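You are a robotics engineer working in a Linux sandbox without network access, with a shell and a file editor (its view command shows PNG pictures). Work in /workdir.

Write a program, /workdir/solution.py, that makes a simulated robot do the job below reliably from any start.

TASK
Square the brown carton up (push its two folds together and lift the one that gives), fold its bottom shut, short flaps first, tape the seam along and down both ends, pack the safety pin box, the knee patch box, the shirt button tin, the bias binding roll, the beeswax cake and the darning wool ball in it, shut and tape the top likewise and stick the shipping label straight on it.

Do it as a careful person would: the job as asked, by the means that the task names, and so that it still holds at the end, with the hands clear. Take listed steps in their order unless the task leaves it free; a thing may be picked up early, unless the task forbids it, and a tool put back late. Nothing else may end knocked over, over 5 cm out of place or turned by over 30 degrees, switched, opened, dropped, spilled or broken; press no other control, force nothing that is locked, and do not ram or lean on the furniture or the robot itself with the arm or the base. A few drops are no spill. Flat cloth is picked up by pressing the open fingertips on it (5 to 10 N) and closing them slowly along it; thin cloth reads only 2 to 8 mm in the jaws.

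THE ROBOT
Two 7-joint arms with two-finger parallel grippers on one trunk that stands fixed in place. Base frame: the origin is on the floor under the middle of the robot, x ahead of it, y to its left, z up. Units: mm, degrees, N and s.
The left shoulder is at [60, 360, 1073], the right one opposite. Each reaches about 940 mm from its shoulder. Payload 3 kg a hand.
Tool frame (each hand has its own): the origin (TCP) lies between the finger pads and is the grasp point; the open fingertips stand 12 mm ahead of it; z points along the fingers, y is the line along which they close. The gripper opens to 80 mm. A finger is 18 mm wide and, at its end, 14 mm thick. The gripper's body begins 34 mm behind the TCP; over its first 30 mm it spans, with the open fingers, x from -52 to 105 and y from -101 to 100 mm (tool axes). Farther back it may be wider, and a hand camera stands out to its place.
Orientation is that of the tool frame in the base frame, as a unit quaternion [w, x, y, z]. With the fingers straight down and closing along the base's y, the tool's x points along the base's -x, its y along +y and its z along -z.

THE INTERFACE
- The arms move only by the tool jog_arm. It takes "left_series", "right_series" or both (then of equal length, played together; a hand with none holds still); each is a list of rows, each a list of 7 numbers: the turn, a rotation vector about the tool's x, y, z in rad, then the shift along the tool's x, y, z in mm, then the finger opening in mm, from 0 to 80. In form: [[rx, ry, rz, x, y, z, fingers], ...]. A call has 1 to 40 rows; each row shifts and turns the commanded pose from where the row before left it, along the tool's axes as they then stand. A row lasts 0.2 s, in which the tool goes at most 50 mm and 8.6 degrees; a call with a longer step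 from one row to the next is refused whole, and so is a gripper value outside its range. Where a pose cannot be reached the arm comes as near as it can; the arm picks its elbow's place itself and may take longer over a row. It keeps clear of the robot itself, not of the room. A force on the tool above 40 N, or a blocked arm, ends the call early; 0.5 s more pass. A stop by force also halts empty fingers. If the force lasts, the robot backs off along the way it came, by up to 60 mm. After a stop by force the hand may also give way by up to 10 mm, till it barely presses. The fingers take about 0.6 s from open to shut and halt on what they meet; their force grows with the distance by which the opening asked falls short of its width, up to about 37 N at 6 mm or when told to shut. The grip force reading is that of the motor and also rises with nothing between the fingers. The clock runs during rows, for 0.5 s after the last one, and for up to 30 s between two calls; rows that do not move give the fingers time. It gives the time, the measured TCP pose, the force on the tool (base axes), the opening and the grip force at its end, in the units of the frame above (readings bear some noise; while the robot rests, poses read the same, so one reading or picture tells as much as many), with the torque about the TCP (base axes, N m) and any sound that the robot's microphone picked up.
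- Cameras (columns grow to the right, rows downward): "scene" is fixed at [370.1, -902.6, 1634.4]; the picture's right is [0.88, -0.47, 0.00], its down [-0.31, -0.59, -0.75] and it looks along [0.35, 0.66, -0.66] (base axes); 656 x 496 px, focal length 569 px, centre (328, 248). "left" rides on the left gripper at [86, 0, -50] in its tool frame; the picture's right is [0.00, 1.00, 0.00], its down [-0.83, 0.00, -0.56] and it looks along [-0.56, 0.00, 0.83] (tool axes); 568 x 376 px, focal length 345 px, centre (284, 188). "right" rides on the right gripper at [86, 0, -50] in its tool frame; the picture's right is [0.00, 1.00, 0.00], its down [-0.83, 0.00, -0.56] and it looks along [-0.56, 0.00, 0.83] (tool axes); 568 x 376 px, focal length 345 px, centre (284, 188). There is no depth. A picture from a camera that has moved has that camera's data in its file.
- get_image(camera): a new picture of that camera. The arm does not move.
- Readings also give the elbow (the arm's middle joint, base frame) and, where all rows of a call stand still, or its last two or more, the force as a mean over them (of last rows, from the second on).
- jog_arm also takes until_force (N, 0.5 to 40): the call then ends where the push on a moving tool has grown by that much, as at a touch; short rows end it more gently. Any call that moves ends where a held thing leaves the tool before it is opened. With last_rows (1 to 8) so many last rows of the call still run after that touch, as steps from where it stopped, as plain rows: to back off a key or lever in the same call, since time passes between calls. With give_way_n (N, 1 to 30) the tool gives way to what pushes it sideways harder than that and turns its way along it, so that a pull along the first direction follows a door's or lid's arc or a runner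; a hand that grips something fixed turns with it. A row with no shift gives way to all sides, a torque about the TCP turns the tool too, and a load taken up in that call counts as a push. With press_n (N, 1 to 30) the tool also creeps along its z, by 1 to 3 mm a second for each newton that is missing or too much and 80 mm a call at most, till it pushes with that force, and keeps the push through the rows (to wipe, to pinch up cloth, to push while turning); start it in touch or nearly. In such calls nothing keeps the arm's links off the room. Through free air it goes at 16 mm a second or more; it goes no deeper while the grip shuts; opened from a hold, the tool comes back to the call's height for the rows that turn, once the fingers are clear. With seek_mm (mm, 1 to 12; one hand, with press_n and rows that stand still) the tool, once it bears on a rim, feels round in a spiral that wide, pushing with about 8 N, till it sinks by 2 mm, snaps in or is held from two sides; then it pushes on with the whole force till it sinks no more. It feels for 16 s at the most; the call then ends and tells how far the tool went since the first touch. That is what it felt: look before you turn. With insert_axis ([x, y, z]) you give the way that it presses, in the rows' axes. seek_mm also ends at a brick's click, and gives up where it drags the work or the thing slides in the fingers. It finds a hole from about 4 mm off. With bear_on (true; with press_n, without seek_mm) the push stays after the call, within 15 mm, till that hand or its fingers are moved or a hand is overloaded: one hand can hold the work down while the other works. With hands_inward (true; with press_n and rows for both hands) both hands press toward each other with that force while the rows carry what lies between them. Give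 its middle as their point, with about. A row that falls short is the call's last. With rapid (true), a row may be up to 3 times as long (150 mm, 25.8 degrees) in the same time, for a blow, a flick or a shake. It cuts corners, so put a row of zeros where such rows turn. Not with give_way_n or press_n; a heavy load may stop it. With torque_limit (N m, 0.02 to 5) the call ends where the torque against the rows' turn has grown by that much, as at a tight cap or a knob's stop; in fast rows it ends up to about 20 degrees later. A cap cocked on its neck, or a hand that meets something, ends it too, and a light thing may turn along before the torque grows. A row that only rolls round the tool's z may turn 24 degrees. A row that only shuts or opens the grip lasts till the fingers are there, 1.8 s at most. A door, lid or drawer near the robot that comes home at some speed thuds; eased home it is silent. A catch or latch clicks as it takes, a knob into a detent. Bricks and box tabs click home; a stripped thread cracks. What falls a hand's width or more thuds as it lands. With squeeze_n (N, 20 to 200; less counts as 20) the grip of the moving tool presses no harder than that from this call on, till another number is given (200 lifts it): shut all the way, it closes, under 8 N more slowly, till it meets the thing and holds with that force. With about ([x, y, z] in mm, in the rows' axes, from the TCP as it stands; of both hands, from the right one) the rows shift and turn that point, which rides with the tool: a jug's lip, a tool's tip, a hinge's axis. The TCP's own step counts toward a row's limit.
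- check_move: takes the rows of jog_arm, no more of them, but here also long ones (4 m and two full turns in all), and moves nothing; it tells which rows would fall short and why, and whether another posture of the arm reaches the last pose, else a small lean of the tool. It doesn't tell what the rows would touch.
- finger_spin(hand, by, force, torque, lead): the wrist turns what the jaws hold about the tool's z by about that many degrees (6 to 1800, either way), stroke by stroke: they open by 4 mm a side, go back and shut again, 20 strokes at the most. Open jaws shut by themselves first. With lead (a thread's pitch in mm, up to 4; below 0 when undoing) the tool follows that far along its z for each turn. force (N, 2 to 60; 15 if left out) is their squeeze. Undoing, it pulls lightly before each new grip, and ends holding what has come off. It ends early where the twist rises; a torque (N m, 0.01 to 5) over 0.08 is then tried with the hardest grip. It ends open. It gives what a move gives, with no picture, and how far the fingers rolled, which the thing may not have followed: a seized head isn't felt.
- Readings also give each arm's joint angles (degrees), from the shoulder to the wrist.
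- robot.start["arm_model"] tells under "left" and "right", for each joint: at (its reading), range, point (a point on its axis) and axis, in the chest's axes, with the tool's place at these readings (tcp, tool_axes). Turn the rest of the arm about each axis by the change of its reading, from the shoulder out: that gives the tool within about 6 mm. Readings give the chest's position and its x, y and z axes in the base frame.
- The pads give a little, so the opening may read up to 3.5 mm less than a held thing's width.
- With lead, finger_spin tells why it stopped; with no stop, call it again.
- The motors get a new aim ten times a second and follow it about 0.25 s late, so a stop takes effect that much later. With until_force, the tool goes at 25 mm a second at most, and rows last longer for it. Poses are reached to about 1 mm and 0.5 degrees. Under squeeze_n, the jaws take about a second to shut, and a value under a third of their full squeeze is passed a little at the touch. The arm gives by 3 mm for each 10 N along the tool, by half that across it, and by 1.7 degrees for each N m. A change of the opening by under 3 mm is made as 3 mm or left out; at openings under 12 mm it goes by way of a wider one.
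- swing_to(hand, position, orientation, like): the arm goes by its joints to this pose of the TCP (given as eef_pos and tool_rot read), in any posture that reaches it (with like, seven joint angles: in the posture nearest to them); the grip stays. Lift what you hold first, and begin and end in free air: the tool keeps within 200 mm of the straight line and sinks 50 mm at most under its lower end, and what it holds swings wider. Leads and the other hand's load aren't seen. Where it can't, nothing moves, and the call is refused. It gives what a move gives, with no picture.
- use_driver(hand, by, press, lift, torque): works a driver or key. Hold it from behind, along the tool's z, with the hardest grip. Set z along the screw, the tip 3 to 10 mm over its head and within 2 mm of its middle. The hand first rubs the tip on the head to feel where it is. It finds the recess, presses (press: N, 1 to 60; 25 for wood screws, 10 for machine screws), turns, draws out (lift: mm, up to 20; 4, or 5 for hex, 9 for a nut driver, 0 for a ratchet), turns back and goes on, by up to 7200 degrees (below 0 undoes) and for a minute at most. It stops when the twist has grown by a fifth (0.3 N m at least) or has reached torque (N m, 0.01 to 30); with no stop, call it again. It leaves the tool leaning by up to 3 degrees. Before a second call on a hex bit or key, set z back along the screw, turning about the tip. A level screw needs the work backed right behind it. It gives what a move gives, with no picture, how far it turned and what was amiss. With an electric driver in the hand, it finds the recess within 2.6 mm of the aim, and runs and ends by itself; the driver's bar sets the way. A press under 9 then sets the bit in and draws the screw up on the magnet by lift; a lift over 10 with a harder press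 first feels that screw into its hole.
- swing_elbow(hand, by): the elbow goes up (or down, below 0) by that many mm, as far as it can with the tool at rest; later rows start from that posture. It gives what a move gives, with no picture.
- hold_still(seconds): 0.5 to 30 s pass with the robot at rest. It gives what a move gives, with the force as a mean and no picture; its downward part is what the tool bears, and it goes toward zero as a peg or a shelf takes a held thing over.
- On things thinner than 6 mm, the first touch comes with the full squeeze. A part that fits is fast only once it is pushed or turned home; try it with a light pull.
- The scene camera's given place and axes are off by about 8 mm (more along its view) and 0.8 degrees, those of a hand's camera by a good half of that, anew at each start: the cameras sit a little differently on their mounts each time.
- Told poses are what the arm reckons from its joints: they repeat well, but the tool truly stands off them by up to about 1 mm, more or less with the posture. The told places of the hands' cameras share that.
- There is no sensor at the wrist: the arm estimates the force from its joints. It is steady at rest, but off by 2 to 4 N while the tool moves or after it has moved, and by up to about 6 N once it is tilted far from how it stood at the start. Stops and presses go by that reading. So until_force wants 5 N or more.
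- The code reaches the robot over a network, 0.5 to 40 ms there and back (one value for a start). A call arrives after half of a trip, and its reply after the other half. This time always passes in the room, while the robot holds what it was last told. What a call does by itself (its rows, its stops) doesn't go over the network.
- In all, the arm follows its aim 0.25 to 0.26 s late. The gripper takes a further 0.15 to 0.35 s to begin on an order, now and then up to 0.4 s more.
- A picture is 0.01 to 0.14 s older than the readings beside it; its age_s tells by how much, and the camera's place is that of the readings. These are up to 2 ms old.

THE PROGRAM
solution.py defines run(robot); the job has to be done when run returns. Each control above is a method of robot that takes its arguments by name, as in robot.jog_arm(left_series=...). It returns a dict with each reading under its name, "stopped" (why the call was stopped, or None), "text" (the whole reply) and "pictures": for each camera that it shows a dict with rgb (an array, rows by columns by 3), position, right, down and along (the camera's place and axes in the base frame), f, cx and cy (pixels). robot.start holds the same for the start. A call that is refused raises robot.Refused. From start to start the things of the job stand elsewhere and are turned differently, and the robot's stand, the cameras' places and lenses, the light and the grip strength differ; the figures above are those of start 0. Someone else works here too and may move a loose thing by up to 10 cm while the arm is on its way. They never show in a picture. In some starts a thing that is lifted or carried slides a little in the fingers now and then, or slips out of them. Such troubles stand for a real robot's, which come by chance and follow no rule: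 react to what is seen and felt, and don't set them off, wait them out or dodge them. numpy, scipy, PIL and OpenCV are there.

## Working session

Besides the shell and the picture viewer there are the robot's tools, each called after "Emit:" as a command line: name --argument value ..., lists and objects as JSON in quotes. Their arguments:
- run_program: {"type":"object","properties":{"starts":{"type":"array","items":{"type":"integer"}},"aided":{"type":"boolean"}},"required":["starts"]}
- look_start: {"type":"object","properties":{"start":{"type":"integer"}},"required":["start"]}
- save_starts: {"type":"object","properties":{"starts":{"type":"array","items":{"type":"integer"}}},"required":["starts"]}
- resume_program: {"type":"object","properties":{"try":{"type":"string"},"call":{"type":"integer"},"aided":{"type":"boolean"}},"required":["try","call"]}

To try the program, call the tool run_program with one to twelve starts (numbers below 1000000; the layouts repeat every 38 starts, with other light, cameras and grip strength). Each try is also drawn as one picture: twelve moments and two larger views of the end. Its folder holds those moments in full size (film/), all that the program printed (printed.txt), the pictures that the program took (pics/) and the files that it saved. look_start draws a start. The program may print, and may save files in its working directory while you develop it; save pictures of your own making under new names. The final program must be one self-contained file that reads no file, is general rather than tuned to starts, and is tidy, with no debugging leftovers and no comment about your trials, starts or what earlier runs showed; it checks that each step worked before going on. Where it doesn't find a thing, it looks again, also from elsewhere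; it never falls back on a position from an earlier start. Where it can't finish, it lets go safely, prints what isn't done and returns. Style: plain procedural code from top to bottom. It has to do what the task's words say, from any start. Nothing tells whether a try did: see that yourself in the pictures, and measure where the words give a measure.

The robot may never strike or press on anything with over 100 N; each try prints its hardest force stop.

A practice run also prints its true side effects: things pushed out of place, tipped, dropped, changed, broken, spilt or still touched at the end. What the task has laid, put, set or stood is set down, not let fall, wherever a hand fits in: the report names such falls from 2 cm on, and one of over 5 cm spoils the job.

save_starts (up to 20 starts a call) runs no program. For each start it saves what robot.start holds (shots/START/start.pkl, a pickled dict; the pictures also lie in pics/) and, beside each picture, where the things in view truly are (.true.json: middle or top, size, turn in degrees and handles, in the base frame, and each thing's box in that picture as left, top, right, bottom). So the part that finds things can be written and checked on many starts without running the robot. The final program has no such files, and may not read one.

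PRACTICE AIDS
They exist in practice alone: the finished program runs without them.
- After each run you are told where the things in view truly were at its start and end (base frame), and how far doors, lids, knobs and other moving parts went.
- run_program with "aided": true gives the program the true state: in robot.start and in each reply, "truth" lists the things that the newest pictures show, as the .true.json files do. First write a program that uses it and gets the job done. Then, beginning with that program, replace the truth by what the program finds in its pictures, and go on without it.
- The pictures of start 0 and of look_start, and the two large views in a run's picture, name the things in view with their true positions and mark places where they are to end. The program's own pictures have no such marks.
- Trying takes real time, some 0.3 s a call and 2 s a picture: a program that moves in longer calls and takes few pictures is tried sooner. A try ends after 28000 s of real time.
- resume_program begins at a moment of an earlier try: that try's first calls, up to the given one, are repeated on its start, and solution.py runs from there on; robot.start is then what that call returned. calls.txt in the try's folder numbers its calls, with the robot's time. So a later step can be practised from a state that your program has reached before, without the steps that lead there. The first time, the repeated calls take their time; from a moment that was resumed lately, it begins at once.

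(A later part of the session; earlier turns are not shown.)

```bash
cd /workdir; ls; wc -l src/*.py; cat src/a_core.py
```

```text
__pycache__
b.sh
crop.sh
dev
ex.sh
l.sh
lg.sh
mk.sh
pics
runs
shots
solution.py
src
src_v1
src_v2
src_v3
start0
two.sh
  320 src/a_core.py
  242 src/b_vision.py
  143 src/c_find.py
  811 src/d_job.py
    3 src/dev_cfg.py
   55 src/dev_log.py
   30 src/dev_run.py
   19 src/dev_survey.py
 1623 total
"""Squares a flat carton up, shuts and tapes its bottom, packs it, shuts and tapes its top and labels it.

Units are mm, degrees and N. A pose is (position, rotation matrix) in the base frame, a waypoint is a pose
with an optional finger opening, and a place is (x, y, yaw) of a thing on the bench.
"""
import contextlib
import itertools
import math

import cv2
import numpy as np
from scipy import ndimage
from scipy.optimize import least_squares
from scipy.spatial.transform import Rotation

X, Y, Z = np.eye(3)
HANDS = ("left", "right")
SIDE = {"left": 1, "right": -1}
SHOULDER = {hand: np.array([60.0, 360 * SIDE[hand], 1073]) for hand in HANDS}

BENCH = 880.0
TRAY_FLOOR = BENCH + 5
LABEL_LEVEL = BENCH + 75
BOTTOM_HINGE, BOTTOM = BENCH + 163.5, BENCH + 168     # short flaps' creases and the shut face, bottom up
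TOP_HINGE, TOP = BENCH + 91.5, BENCH + 95             # the same, upright

# Points and directions in the tool frame
TIP = np.array([0.0, 0.0, 12.0])
TIP_EDGE = np.array([-9.0, 0.0, 12.0])                # the fingertips' edge away from the camera
ROLLER = np.array([-185.5, -31.5, 14.5])              # the held tape gun's roller
HAND_BODY = np.array([(x, y, z) for x, ys in ((-18, 101), (18, 101), (-52, 20), (105, 14)) for y in (-ys, 0, ys) for z in (-40, -170)])
CAMERA_AT = np.array([86.0, 0.0, -50.0])
CAMERA_ALONG = np.array([-0.563, 0.0, 0.8265])

ROUND = range(0, 360, 10)
ITEMS = {   # grips: the directions, in the item's axes, along which the fingers may lie, and its width between them
    "safety pin box": dict(height=22, stack=1, grips=[(0, 44), (90, 62), (180, 44), (270, 62)]),
    "knee patch box": dict(height=26, stack=-1, grips=[(0, 48), (90, 66), (180, 48), (270, 66)]),
    "shirt button tin": dict(height=24, stack=1, grips=[(yaw, 50) for yaw in ROUND]),
    "bias binding roll": dict(height=28, stack=-1, grips=[(yaw, 50) for yaw in ROUND]),
    "beeswax cake": dict(height=22, stack=-1, grips=[(yaw, 42) for yaw in range(30, 360, 60)]),
    "darning wool ball": dict(height=32, stack=1, grips=[(yaw, 52) for yaw in ROUND]),
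}

CELL = 4                                              # the map of the bench that pictures are laid on
MAP_X, MAP_Y = np.arange(300, 1040, CELL), np.arange(-800, 720, CELL)

state = {}


class Trouble(Exception):
    """A step did not work."""


class Miss(Trouble):
    """The fingers missed or met a thing; the step can be tried again."""


class Slip(Miss):
    """A thing slipped out of the fingers."""


def need(condition, otherwise, kind=Trouble):
    if not condition:
        raise kind(otherwise)


# ---------------------------------------------------------------- geometry

def sin(degrees):
    return math.sin(math.radians(degrees))


def cos(degrees):
    return math.cos(math.radians(degrees))


def vec(*numbers):
    return np.array(numbers, float)


def unit(v):
    return v / np.linalg.norm(v)


def heading(yaw):
    return vec(cos(yaw), sin(yaw), 0)


def yaw_of(v):
    return math.degrees(math.atan2(v[1], v[0]))


def wrap(angle, period=360):
    return (angle + period / 2) % period - period / 2


def turn(axis, degrees):
    return Rotation.from_rotvec(unit(axis) * math.radians(degrees)).as_matrix()


def spot(place, x, y, z):
    """The point at x, y in a place's own axes, at height z."""
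    return vec(place[0], place[1], z) + heading(place[2]) * x + heading(place[2] + 90) * y


def sides(place):
    """A place's x and y axes. A carton's x runs across it, away from the robot, and its y along it, to the left."""
    return heading(place[2]), heading(place[2] + 90)


def axes(z, x):
    """The tool's orientation with these z and x axes."""
    return np.column_stack([x, np.cross(z, x), z])


def lean(toward, degrees, camera=-1):
    """Fingers down and leaning toward a level direction, the camera on that side (1) or on the other (-1)."""
    return axes(toward * sin(degrees) - Z * cos(degrees), camera * (toward * cos(degrees) + Z * sin(degrees)))


def put(local, point, R, *opening):
    """The waypoint that puts a point of the tool frame at a point of the room."""
    return (point - R @ np.asarray(local, float), R, *opening)


def shifted(waypoint, by):
    return (waypoint[0] + by, *waypoint[1:])


def at_height(waypoint, z):
    return shifted(waypoint, Z * (z - waypoint[0][2]))


# ---------------------------------------------------------------- moving the arms

def begin(robot):
    state.clear()
    state.update(robot=robot, reading=robot.start, chest=np.array(robot.start["chest position"], float))
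    state["model"] = {hand: {key: np.array(value, float) for key, value in robot.start["arm_model"][hand].items()}
                      for hand in HANDS}
    state["aim"] = {hand: pose(hand) for hand in HANDS}
    state["opening"] = {hand: 80.0 for hand in HANDS}
    state["mount"] = {hand: np.zeros(6) for hand in HANDS}
    state.update(edge=0, flaps=np.zeros(4), sounds="", shear=0, taped=None, unpacked=list(ITEMS), level={1: BENCH + 3.5, -1: BENCH + 3.5})


def pose(hand):
    w, x, y, z = state["reading"][hand + "_tool_rot"]
    return np.array(state["reading"][hand + "_eef_pos"], float), Rotation.from_quat([x, y, z, w]).as_matrix()


def aim(hand):
    return state["aim"][hand]


def force(hand):
    return np.array(state["reading"][hand + "_ft_force"], float)


def gap(hand):
    return state["reading"][hand + "_finger_gap"]


def joints(hand):
    return np.array(state["reading"][hand + "_joint angles"], float)


def heard(sound):
    """Whether the microphone has picked this sound up since the last time of asking."""
    sounds, state["sounds"] = state["sounds"], ""
    return sound in sounds


def row_steps(ways, mm, deg, starts):
    """Cuts the hands' ways into rows of at most mm and deg, keeping the hands in step from waypoint to waypoint."""
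    steps = {hand: [(*starts[hand][:2], state["opening"][hand])] for hand in ways}
    for i in range(max(map(len, ways.values()))):
        legs, count = {}, 1
        for hand, way in ways.items():
            p, R, opening = steps[hand][-1]
            goal = way[min(i, len(way) - 1)]
            spin = Rotation.from_matrix(R.T @ goal[1]).as_rotvec()
            legs[hand] = p, R, goal[0] - p, spin, goal[2] if len(goal) > 2 else opening
            count = max(count, math.ceil(np.linalg.norm(goal[0] - p) / mm), math.ceil(np.degrees(np.linalg.norm(spin)) / deg))
        for hand, (p, R, shift, spin, opening) in legs.items():
            steps[hand] += [(p + shift * k / count, R @ Rotation.from_rotvec(spin * k / count).as_matrix(), opening)
                            for k in range(1, count + 1)]
    return steps


def took(reading):
    """Keeps the reading after a move. Returns False where until_force ended the move early."""
    state["reading"], stopped = reading, reading["stopped"]
    state["sounds"] += "".join(line for line in reading["text"].splitlines() if line.startswith("heard"))
    if stopped:
        state["aim"] = {hand: pose(hand) for hand in HANDS}
        need("left the tool" not in stopped, "a thing slipped out of the fingers", Slip)
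        need("as was asked" in stopped, "a hand met something", Miss)
    return not stopped


def move(left=None, right=None, mm=35.0, deg=7.0, **options):
    """Moves the hands through lists of waypoints. Returns False where until_force ended the move early."""
    steps = row_steps({hand: way for hand, way in zip(HANDS, (left, right)) if way}, mm, deg, state["aim"])
    for first in range(1, len(next(iter(steps.values()))), 40):
        series = {}
        for hand, way in steps.items():
            part = [aim(hand)] + way[first:first + 40]
            series[hand + "_series"] = [
                [float(v) for v in (*Rotation.from_matrix(a[1].T @ b[1]).as_rotvec(), *(a[1].T @ (b[0] - a[0])), b[2])]
                for a, b in zip(part, part[1:])]
            state["aim"][hand], state["opening"][hand] = part[-1][:2], part[-1][2]
        if not took(state["robot"].jog_arm(**series, **options)):
            return False
        for hand in steps:
            if hand + " hand out of reach" in state["reading"]["text"]:
                shortfall, state["aim"][hand] = np.linalg.norm(aim(hand)[0] - pose(hand)[0]), pose(hand)
                need(shortfall < 12, "a pose was out of reach")
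    return True


def fingers(hand, opening, **options):
    move(**{hand: [(*aim(hand), opening)] * (4 if opening else 1)}, **options)


def arm_shape(hand, angles, goal):
    """How far the tool is from a pose at these joint angles, how each joint changes that, and the elbow's inward swing."""
    model = state["model"][hand]
    turns = Rotation.from_rotvec(model["axis"] * np.radians(angles - model["at"])[:, None]).as_matrix()
    R, shift, points, spindles = np.eye(3), state["chest"], [], []
    for joint_turn, point, axis in zip(turns, model["point"], model["axis"]):
        points.append(R @ point + shift)
        spindles.append(R @ axis)
        R = R @ joint_turn
        shift = points[-1] - R @ point
    tcp, points, spindles = R @ model["tcp"] + shift, np.array(points), np.array(spindles)
    miss = np.r_[tcp - goal[0], 200 * Rotation.from_matrix(R @ model["tool_axes"].T @ goal[1].T).as_rotvec()]
    slope = np.radians(np.hstack([np.cross(spindles, tcp - points), 200 * spindles]).T)
    reach, upper_arm = unit(points[5] - points[1]), points[3] - points[1]
    up = unit(Z - reach * reach[2])
    return miss, slope, math.degrees(math.atan2(SIDE[hand] * upper_arm @ np.cross(reach, up), upper_arm @ up))


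def postures(hand, goal, elbow):
    """Sets of joint angles that reach a pose with the elbow near that swing."""
    low, high = state["model"][hand]["range"].T

    def misses(angles):
        miss, _, swung = arm_shape(hand, angles, goal)
        return np.r_[miss, wrap(swung - elbow) / 20, (angles - (low + high) / 2) / 500]

    bearing = yaw_of(goal[0] - 200 * goal[1][:, 2] - SHOULDER[hand]) * -SIDE[hand]
    found = []
    for twist, roll in itertools.product((-100, 0, 100), (-130, 40)):
        seed = np.clip(vec(bearing, 15, 0, 95, twist, 70, roll), low + 9, high - 9)
        fit = least_squares(misses, seed, bounds=(low + 8, high - 8), ftol=1e-4, max_nfev=40)
        mirrored = np.r_[wrap(fit.x[0] + 180), -fit.x[1], wrap(fit.x[2] + 180), fit.x[3:]]
        for angles in (fit.x, mirrored):
            if np.linalg.norm(fit.fun[:6]) < 2 and all(np.abs(angles - other).max() > 5 for other in found):
                found.append(angles)
    return found


def comfort(hand, angles, way, elbow):
    """How well a posture suits a way: joints that stay clear of their stops, an elbow that ends near its swing."""
    low, high = state["model"][hand]["range"].T
    room, travel = 25, np.abs(angles - joints(hand))[:3].max()
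    for goal in row_steps({hand: way}, 25, 6, {hand: way[0]})[hand]:
        for _ in range(2):
            miss, slope, swung = arm_shape(hand, angles, goal)
            angles = angles - slope.T @ np.linalg.solve(slope @ slope.T + 0.02 * np.eye(6), miss)
        room = min(room, *(angles - low), *(high - angles), 30 - 3 * np.linalg.norm(miss))
    return room - abs(wrap(swung - elbow)) / 4 - travel / 30


def swing_straight(hand, goal, then=(), elbow=0, allowed=lambda angles: True):
    """Takes a hand to a pose by its joints, in a posture that suits the way it then has to go. Returns whether it could."""
    choices = []
    for change in (0, 25, -25, 50, -50):
        choices += [(comfort(hand, angles, [goal, *then], elbow), list(angles))
                    for angles in filter(allowed, postures(hand, goal, elbow + change))]
        if choices and max(choices)[0] > 12:
            break
    need(choices, "no posture reaches a pose")
    x, y, z, w = Rotation.from_matrix(goal[1]).as_quat()
    for _, angles in sorted(choices, reverse=True)[:4]:
        try:
            reading = state["robot"].swing_to(hand=hand, position=goal[0].tolist(), orientation=[w, x, y, z], like=angles)
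        except state["robot"].Refused:
            continue
        state["aim"][hand] = goal[:2]
        return took(reading)
    return False


def swing(hand, goal, *how):
    """Swings a hand through free air to a pose, if need be by way of a pose higher up."""
    if not swing_straight(hand, goal, *how):
        higher = at_height(((aim(hand)[0] + goal[0] + SHOULDER[hand] + X * 450) / 3, lean(X, 0)), 1230)
        need(swing_straight(hand, higher) and swing_straight(hand, goal, *how), "the arm found no way to a pose")


def park(hand):
    swing(hand, (vec(420, 430 * SIDE[hand], 1230), lean(X, 0)))


def back_off(hand):
    """Opens the fingers, draws them back and lifts the hand."""
    fingers(hand, min(max(gap(hand) + 12, 30), 80))
    p, R = aim(hand)
    if p[2] < 1150:
        back = p - R[:, 2] * 60
        move(**{hand: [(back, R), at_height((back - unit(back - SHOULDER[hand]) * 40, R), 1160)]}, mm=20)


def viewpoint(target, distance, R):
    """The pose with this orientation from which the hand's camera looks straight at a point."""
    return put(CAMERA_AT + CAMERA_ALONG * distance, target, R)
```

```bash
cd /workdir; cat src/b_vision.py
```

```text
# ---------------------------------------------------------------- shapes, as lists of convex parts

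def block(xs, ys, zs):
    return np.array([(x, y, z) for x in xs for y in ys for z in zs], float)


def prism(x, y, radii, zs, corners=24):
    return np.array([(x + r * sin(a), y + r * cos(a), z) for r, z in zip(radii, zs) for a in np.arange(corners) * 360 / corners])


def placed(parts, place):
    """Takes parts from a thing's own axes, with heights over the bench, into the room."""
    return [part @ turn(Z, place[2]).T + vec(place[0], place[1], BENCH) for part in parts]


def carton_parts(form, shear, flaps):
    """The carton's twelve panels. The flaps at the end that is worked on lean in by their angles: near, right, far, left."""
    side = vec(sin(shear), -cos(shear), 0) * 150.5
    corners = [vec(-75.25, 110, 0), vec(-75.25, -110, 0)]
    corners += [corner + side for corner in corners[::-1]]
    other_end = 0 if form in ("flat", "lying", "sleeve", "bottom up") else 90
    parts = []
    for i, angle in enumerate(flaps):
        a, b = corners[i], corners[(i + 1) % 4]
        run, half = unit(b - a), (46, 42)[i % 2]
        outside = np.cross(run, Z)
        parts.append([end + Z * z + outside * t for end in (a, b) for z in (-half, half) for t in (0, 3.5)])
        for up, bend in ((Z, angle), (-Z, other_end)):
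            length, face = up * cos(bend) - outside * sin(bend), outside * cos(bend) + up * sin(bend)
            parts.append([end + up * half + length * r + face * t for end in (a + run * 2.5, b - run * 2.5)
                          for r in (0, 75) for t in (0, 3.5)])
    parts = np.array(parts)
    if form in ("flat", "lying"):
        return parts[..., ::-1] * (-1, 1, 1) + (0, 75, 78.75)
    if form == "on its side":
        return parts[..., ::-1] * (-1, 1, 1) + (0, 0, 78.75)
    return parts + Z * (121 if other_end == 0 else 49.5)


def on_edge(parts):
    """The tape gun's parts when it stands on its roll and its handle's end, the roll's hub to the left."""
    return [(part - (36.6, 9.1, 29.5)) @ (turn(Y, -21.5) @ turn(X, -90)).T + Z * 54.8 for part in parts]


GUN_ROLL, GUN_ROLLER = prism(36.6, 9.1, (54.8, 54.8), (5, 54)), prism(140.2, -50, (13, 13), (5, 53), 12)
GUN_FRAME = np.vstack([block([127], [-44], (5, 54)), block([70], [52], (5, 54)), block([0], [-39], (0, 5)), block([135], [-49], (0, 5))])
GUN_HANDLE = block((-154, -94, -34), (-29, -7), (11, 47))
HELD_LABEL = [block((-19, 57), (-38, 38), (95, 95.2)), np.vstack([block([-19], (-38, 38), [95]), block([-39], (-38, 38), [127])])]
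THINGS = {   # colour, parts, and the angle after which the thing looks the same again
    "safety pin box": ("red", [block((-31, 31), (-22, 22), (5, 27))], 180),
    "knee patch box": ("green", [block((-33, 33), (-24, 24), (5, 31))], 180),
    "shirt button tin": ("blue", [prism(0, 0, (23.5, 25), (5, 29))], 1),
    "bias binding roll": ("pink", [prism(0, 0, (24, 24.5), (5, 33))], 1),
    "beeswax cake": ("yellow", [prism(0, 0, (24.5, 20.7), (5, 27), 6)], 60),
    "darning wool ball": ("grey", [prism(0, 0, (20, 26.5, 26.5, 20), (5, 15, 27, 37))], 1),
    "tray": ("brown", [block((-150, 150), (-100, 100), (0, 14))], 180),
    "tape gun": ("brown or black", [GUN_ROLL, GUN_ROLLER, GUN_FRAME], 360),
    "standing tape gun": ("brown or black", on_edge([GUN_ROLL, GUN_ROLLER, GUN_FRAME]), 360),
    "label": ("white", [block((-57, 57), (-38, 38), (75, 75.2))], 180),
    "flat carton": ("brown", [block((-121, 121), (-185, 185), (0, 10))], 180),
}
MARKS = {    # points at which a thing shows a colour of its own; the gun's hub is of the bench's colour
    "tape gun": [("brown", prism(36.6, 9.1, [46], [54])), ("bench", prism(36.6, 9.1, [26], [54])),
                 ("dark", prism(140.2, -50, [6], [53]))],
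    "standing tape gun": [("brown", block((-25, 0, 25), (-15, 0, 15), [105])), ("brown", block((71, 79), (-15, 0, 15), [155])),
                          *[("bench", block(range(-90, 31, 20), [y], [0])) for y in (-65, 65)]],
}


# ---------------------------------------------------------------- seeing

def photo(hand):
    """A picture from a hand's camera, with a mask for each colour that matters."""
    view = {key: np.asarray(value) for key, value in state["robot"].get_image(camera=hand)["pictures"][hand].items()}
    return coloured({**view, "hand": hand}, gap(hand))


def coloured(view, opening):
    smooth = cv2.GaussianBlur(view["rgb"].astype(np.float32) / 255, (0, 0), 0.7)
    hue, strength, light = cv2.split(cv2.cvtColor(smooth, cv2.COLOR_RGB2HSV))
    hue = (hue + 60) % 360 - 60
    rows, columns = np.indices(hue.shape)
    clear = (rows < 268) | (np.abs(columns - view["cx"]) < opening * 1.7 - 40)

    def tint(low, high, least):
        return (hue > low) & (hue < high) & (strength > least)

    def solid(mask):
        return ndimage.binary_fill_holes(cv2.morphologyEx(mask.astype(np.uint8), cv2.MORPH_CLOSE, np.ones((5, 5))))

    bench = tint(135, 205, 0.09) & clear
    bench_hue, bench_light = (np.median(hue[bench]), np.median(light[bench])) if bench.sum() > 2000 else (170, 0.6)
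    light /= bench_light
    brown, dark, white = tint(0, 75, 0.12), (light < 0.45) & clear, solid((strength < 0.15) & (light > 0.95))
    feeder = ndimage.binary_erosion((light < 0.72) & (strength < 0.28) & clear, iterations=3)
    masks = {"bench": bench, "brown": brown, "dark": dark, "brown or black": brown | dark,
             "red": solid(tint(-8, 14, 0.28)), "pink": solid(tint(-55, 10, 0.13) & (strength < 0.55)),
             "green": solid(ndimage.binary_opening(tint(75, bench_hue - 25, 0.13), np.ones((3, 3)))), "blue": solid(tint(205, 250, 0.3)),
             "yellow": solid(tint(33, 62, 0.64 - (hue - 35) / 60)), "grey": (strength < 0.22) & (light < 1.1), "pale": white,
             "white": ndimage.binary_propagation(white & ndimage.binary_dilation(feeder, iterations=8), mask=white)}
    return {**view, "clear": clear, "masks": {name: mask & clear for name, mask in masks.items()}}


def project(view, points, mount=None):
    """Pixels of points in the room. mount is how far the camera is shifted (mm) and turned (degrees) on its hand."""
    mount = state["mount"][view["hand"]] if mount is None else mount
    seen = (points - view["position"]) @ np.column_stack([view["right"], view["down"], view["along"]]) - mount[:3]
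    seen = seen - np.cross(np.radians(mount[3:]), seen)
    return seen[..., :2] / np.maximum(seen[..., 2:], 20) * view["f"] + (view["cx"] - 0.5, view["cy"] - 0.5)


def read(mask, pixels):
    return ndimage.map_coordinates(mask.astype(np.float32), [pixels[..., 1], pixels[..., 0]], order=1)


def shows(views, colour, points):
    """The share of the points in view that have a colour."""
    pixels = [project(view, points) for view in views]
    seen = sum(read(view["clear"], at).sum() for view, at in zip(views, pixels))
    return sum(read(view["masks"][colour], at).sum() for view, at in zip(views, pixels)) / max(seen, 1)


def top_view(views, colour, height):
    """A map of the bench at a height: 1 where the pictures show the colour, -1 where they show another, else 0."""
    cells = np.dstack([*np.meshgrid(MAP_X, MAP_Y, indexing="ij"), np.full((len(MAP_X), len(MAP_Y)), BENCH + height)])
    pixels = [project(view, cells) for view in views]
    seen = sum(read(view["clear"], at) for view, at in zip(views, pixels))
    shown = sum(read(view["masks"][colour], at) for view, at in zip(views, pixels))
    return ((2 * shown - seen) / np.maximum(seen, 1)).astype(np.float32)


def patterns(name, yaw):
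    """Weights on the map for a thing at a yaw: for its footprint's rim against the surroundings, and for each of its marks."""
    parts = THINGS[name][1]
    half = int(np.linalg.norm(np.vstack(parts)[:, :2], axis=1).max() / CELL) + 8
    inside = np.zeros((2 * half + 1,) * 2, np.uint8)
    for part in placed(parts, (0, 0, yaw)):
        cv2.fillConvexPoly(inside, cv2.convexHull(np.round(part[:, 1::-1] / CELL + half).astype(np.int32)), 1)
    rim = inside - cv2.erode(inside, np.ones((7, 7)))
    around = cv2.dilate(inside, np.ones((7, 7))) - inside
    marks = [np.histogram2d(*points[:, :2].T / CELL, len(inside), [(-half - 0.5, half + 0.5)] * 2)[0] / len(points)
             for points in placed([points for _, points in MARKS.get(name, [])], (0, 0, yaw))]
    return [rim / rim.sum() - around / around.sum(), *marks]


def likely_places(name, views, near, within):
    """Three places near a point at which a thing's footprint fits its colour, with none of that colour round it."""
    colour, parts, period = THINGS[name]
    charts = [top_view(views, colour, parts[0][:, 2].max() - 4)]
    charts += [top_view(views, mark, points[0, 2]) for mark, points in MARKS.get(name, [])]
    charts[0][MAP_X < state["edge"] - 10] = -1
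    yaws = np.arange(0, period, 6)
    fits = [sum(cv2.filter2D(chart, -1, pattern.astype(np.float32), borderType=cv2.BORDER_CONSTANT)
                for chart, pattern in zip(charts, patterns(name, yaw))) for yaw in yaws]
    best, places = np.max(fits, axis=0), []
    best[np.hypot(MAP_X[:, None] - near[0], MAP_Y - near[1]) > within] = -9
    for _ in range(3):
        i, j = np.unravel_index(best.argmax(), best.shape)
        places.append(vec(MAP_X[i], MAP_Y[j], yaws[np.argmax([fit[i, j] for fit in fits])]))
        best[np.hypot(MAP_X[:, None] - MAP_X[i], MAP_Y - MAP_Y[j]) < 35] = -9
    return places


def silhouette(view, parts):
    """Points on the outline that the parts make in a picture, as weights of their corners, and the outward normals."""
    pixels = [project(view, part) for part in parts]
    cover = np.zeros(view["clear"].shape, np.uint8)
    first, edges = 0, []
    for corners in pixels:
        hull = cv2.convexHull(corners.astype(np.float32), returnPoints=False).ravel()
        cv2.fillConvexPoly(cover, np.round(corners[hull] * 16).astype(np.int32), 1, shift=4)
        for a, b in zip(hull, np.roll(hull, -1)):
            step = corners[b] - corners[a]
            count = min(100, round(np.linalg.norm(step) / 5))
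            edges += [(first + a, first + b, (k + 0.5) / count, *unit(vec(step[1], -step[0]))) for k in range(count)]
        first += len(corners)
    edges = np.array(edges).reshape(-1, 5)
    weights = np.zeros((len(edges), first))
    for end, share in ((0, 1 - edges[:, 2]), (1, edges[:, 2])):
        weights[np.arange(len(edges)), edges[:, end].astype(int)] = share
    points, normals = project(view, weights @ np.vstack(parts)), edges[:, 3:]
    keep = (read(cover, points + 2.5 * normals) < 0.1) & (read(view["clear"], points) > 0.9)
    return weights[keep], normals[keep], points[keep]


def edge_offsets(view, colour, points, normals, reach):
    """How far along each normal the picture passes from the colour to its background; NaN where it does not."""
    steps = np.arange(-reach - 2, reach + 2.1, 0.5)
    pixels = points[:, None] + normals[:, None] * steps[:, None]
    inside = read(view["masks"][colour], pixels)
    outside = read(view["masks"]["bench"] if "brown" in colour else view["clear"] & ~view["masks"][colour], pixels)
    border = (outside[:, 4:-5] < 0.5) & (outside[:, 5:-4] >= 0.5) & (inside[:, :-9] > 0.5) & (outside[:, 9:] > 0.5)
    offsets = np.where(border, steps[4:-5] + 0.25, 1e3)
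    nearest = offsets[np.arange(len(points)), np.abs(offsets).argmin(axis=1)]
    return np.where(nearest < 1e3, nearest, np.nan)


def fit_shape(shape, colour, guess, spread, views, calibrate=False):
    """Adjusts a shape's numbers till its outline lies on the pictures' edges. Returns them and the share that then does.

    With calibrate, the cameras' mounts are adjusted along with them."""
    count = len(guess)
    start = np.r_[guess, 0, np.zeros(12 * calibrate)]
    spread = np.r_[spread, 0.5, np.tile([3, 3, 3, 0.35, 0.35, 0.35], 2 * calibrate)]
    x = start
    for reach in (30, 20, 12, 6, 3, 3):
        parts, targets, total, close = shape(x[:count]), [], 0, 0
        for view in views:
            weights, normals, points = silhouette(view, parts)
            offsets = edge_offsets(view, colour, points, normals, reach)
            found = np.isfinite(offsets)
            targets.append((view, weights[found], normals[found], points[found] + normals[found] * offsets[found, None]))
            near = np.abs(offsets - x[count]) < 2
            plain = sum(read(view["masks"]["bench"], points + normals * off) for off in (-4, 4)) > 0.5
            total, close = total + np.sum(near | plain | ("brown" not in colour)), close + near.sum()

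        def misses(numbers):
            corners = np.vstack(shape(numbers[:count]))
            mounts = dict(zip(HANDS, numbers[count + 1:].reshape(-1, 6)))
            return np.concatenate([np.sum((project(view, weights @ corners, mounts.get(view["hand"])) - target) * normals, axis=1)
                                   + numbers[count] for view, weights, normals, target in targets])

        for _ in range(3):
            miss = misses(x)
            slope = np.column_stack([(misses(x + step) - miss) * 100 for step in np.diag(spread) / 100])
            trust = 0.25 / (1 + (miss / (reach / 3)) ** 2)
            x = x - spread * np.linalg.solve(slope.T * trust @ slope + np.eye(len(x)), slope.T @ (trust * miss) + (x - start) / spread)
        if calibrate:
            state["mount"] = dict(zip(HANDS, x[count + 1:].reshape(2, 6)))
    return x[:count], close / max(total, 20)


def find_in(name, views, near, within):
    """A thing's place near a point as these pictures show it, or None."""
    colour, parts, period = THINGS[name]
    fits = [fit_shape(lambda x: placed(parts, x), colour, guess, (10, 10, 8 if period > 1 else 0.01), views)
            for guess in likely_places(name, views, near, within)]
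    fits = [fit for fit in fits if all(shows(views, mark, *placed([points], fit[0])) > 0.7 for mark, points in MARKS.get(name, []))]
    place, share = max(fits, key=lambda fit: fit[1], default=(None, 0))
    return vec(*place[:2], wrap(place[2], period)) if share > 0.55 else None
```

```bash
cd /workdir; cat src/c_find.py
```

```text
# ---------------------------------------------------------------- finding things

def look_down(hand, x, y):
    swing(hand, viewpoint(vec(np.clip(x, 520, 780), y, BENCH), 480, lean(X, 34, 1)))
    return photo(hand)


def search(name, hand, near, within):
    """Looks for a thing from several places above the bench."""
    for dx, dy in ((0, 0), (-120, 0), (120, 0), (0, 150), (0, -150)):
        place = find_in(name, [look_down(hand, near[0] + dx, near[1] + dy)], near, within)
        if place is not None:
            return place
    raise Trouble(f"the {name} was not found")


def has_moved(name, hand):
    """Finds a thing again, from where the hand is or else from above. Returns whether the hand has to aim anew."""
    before, place = state[name], find_in(name, [photo(hand)], state[name], 125)
    searched = place is None
    if searched:
        place = search(name, hand, before, 200)
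    state[name] = vec(*place[:2], before[2] + wrap(place[2] - before[2], THINGS[name][2]))
    return searched or np.abs(state[name] - before).max() > 15


def still_there(name, hand):
    """Whether an item, of which the hand's camera may see only a part, is where it was last found."""
    colour, parts, _ = THINGS[name]
    views = [photo(hand)]
    place, _ = fit_shape(lambda x: placed(parts, x), colour, state[name], (10, 10, 2), views)
    core = block(range(-15, 16, 3), range(-15, 16, 3), (10, 15, 20))
    return shows(views, colour, *placed([core], state[name])) > 0.2 and np.linalg.norm(place[:2] - state[name][:2]) < 12


def bench_edge(views):
    """How far ahead the bench begins."""
    chart = top_view(views, "bench", 0)
    share = (chart > 0).sum(axis=1) / np.maximum((chart != 0).sum(axis=1), 60)
    return MAP_X[np.convolve(share, np.repeat((1, -1), 10), "same")[MAP_X < 660].argmax()]


def slots_first(flat, views):
    """The flat carton's place, turned so that the slots in its upper layer lie left of its middle."""
    def darkness(y):
        lines = [placed([block((*range(-110, -54, 5), *range(55, 111, 5)), [y + off], [11])], flat)[0] for off in range(-8, 9)]
        return max(sum(read(view["masks"]["dark"], project(view, line)).sum() for view in views) for line in lines)

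    return vec(*flat[:2], wrap(flat[2] + (0 if darkness(35) > darkness(-35) else 180)))


def find_flat(near):
    """Looks for the flat carton from above."""
    for dy in (0, -120, 120):
        views = [look_down("right", near[0] + dx, near[1] + dy) for dx in (90, -70)]
        flat = find_in("flat carton", views, near, 250)
        if flat is not None:
            flat, *_, share = fit_carton(slots_first(flat, views), "flat", views)
            if share > 0.8:
                return flat
    raise Trouble("the flat carton was not found")


def calibrate(guess):
    """Looks at the flat carton from six sides to learn how each camera sits on its hand. Returns its place, or None."""
    views = []
    for hand in HANDS:
        state["mount"][hand] = np.zeros(6)
        for R in (lean(X, 34, 1), lean(-Y * SIDE[hand], 10), lean(X, 0)):
            swing(hand, viewpoint(spot(guess, 0, 0, BENCH), 420, R))
            views.append(photo(hand))
        park(hand)
    flat, *_, share = fit_carton(slots_first(fit_carton(guess, "flat", views)[0], views), "flat", views, calibrate=True)
    return flat if share > 0.78 else None


def survey():
    """Finds everything on the bench. Returns the flat carton's place."""
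    views = []
    for hand, ys in (("left", [290]), ("right", [-420, -70])):
        views += [look_down(hand, x, y) for y in ys for x in (760, 560)]
        park(hand)
    state["edge"] = bench_edge(views)

    def locate(name, hand, near, within):
        state[name] = find_in(name, views, near, within)
        if state[name] is None:
            state[name] = search(name, hand, near, within)
            park(hand)
        return state[name]

    for guess in likely_places("flat carton", views, (640, -60), 280):
        flat = calibrate(guess)
        if flat is not None:
            break
    need(flat is not None, "the flat carton was not found")
    locate("tape gun", "right", (660, -370), 300)
    locate("label", "right", (600, -530), 300)
    tray = locate("tray", "left", (700, 280), 350)
    for name in ITEMS:
        locate(name, "left", tray, 170)
    return flat


def fit_carton(place, form, views, calibrate=False):
    """The carton's place, its walls' angle, its flaps' angles, and the share of its outline that fits the pictures."""
    shear, give = {"flat": (2, 0.5), "lying": (32, 12), "sleeve": (32, 12)}.get(form, (90, 2))
    flaps, flap_give = {"open": (state["flaps"], 15), "bottom up": (88, 4), "shut": (88, 4)}.get(form, (0, 3))
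    x, share = fit_shape(lambda x: placed(carton_parts(form, x[3], x[4:]), x), "brown", np.r_[place, shear, np.zeros(4) + flaps],
                         (12, 12, 6, give, *[flap_give] * 4), views, calibrate)
    return x[:3], x[3], x[4:], share


def find_carton(form, views):
    """Finds the carton near its last place and keeps what was seen. Returns whether it has this form."""
    fit = fit_carton(state["box"], form, views)
    if fit[3] < 0.8:
        others = [fit_carton(state["box"] + (dx, dy, 0), form, views) for dx in range(-90, 91, 45) for dy in range(-90, 91, 45)]
        fit = fit_carton(max(others, key=lambda other: other[3])[0], form, views)
    if fit[3] > 0.6:
        state["box"], state["shear"] = fit[:2]
        state["flaps"] = fit[2] if form == "open" else state["flaps"]
    return fit[3] > 0.6


def views_of_carton(hands, height, back=0):
    """Pictures of the carton from two sides: from both hands, or from the right one while the left one holds it."""
    middle = spot(state["box"], 0, 0, BENCH + height)
    lookouts = [("right", 95), ("right", 50)] if len(hands) == 1 else [("left", -50), ("right", 50)]
    views = []
    for hand, yaw in sorted(lookouts, key=lambda lookout: SIDE[lookout[0]] * aim(lookout[0])[0][1]):
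        swing(hand, viewpoint(middle - Y * 60 * (state["shear"] < 60), 430 + back, lean(heading(yaw), 10)))
        views += [photo(hand)] if len(hands) == 1 else []
    return views or [photo(hand) for hand in hands]


def look_at_carton(form, hands=HANDS):
    """Checks that the carton has this form, if need be with a second look from farther off. Returns its place."""
    height = 100 if form in ("sleeve", "bottom up") else 50
    need(any(find_carton(form, views_of_carton(hands, height, back)) for back in (0, 70)), f"the carton was not found {form}")
    return state["box"]
```

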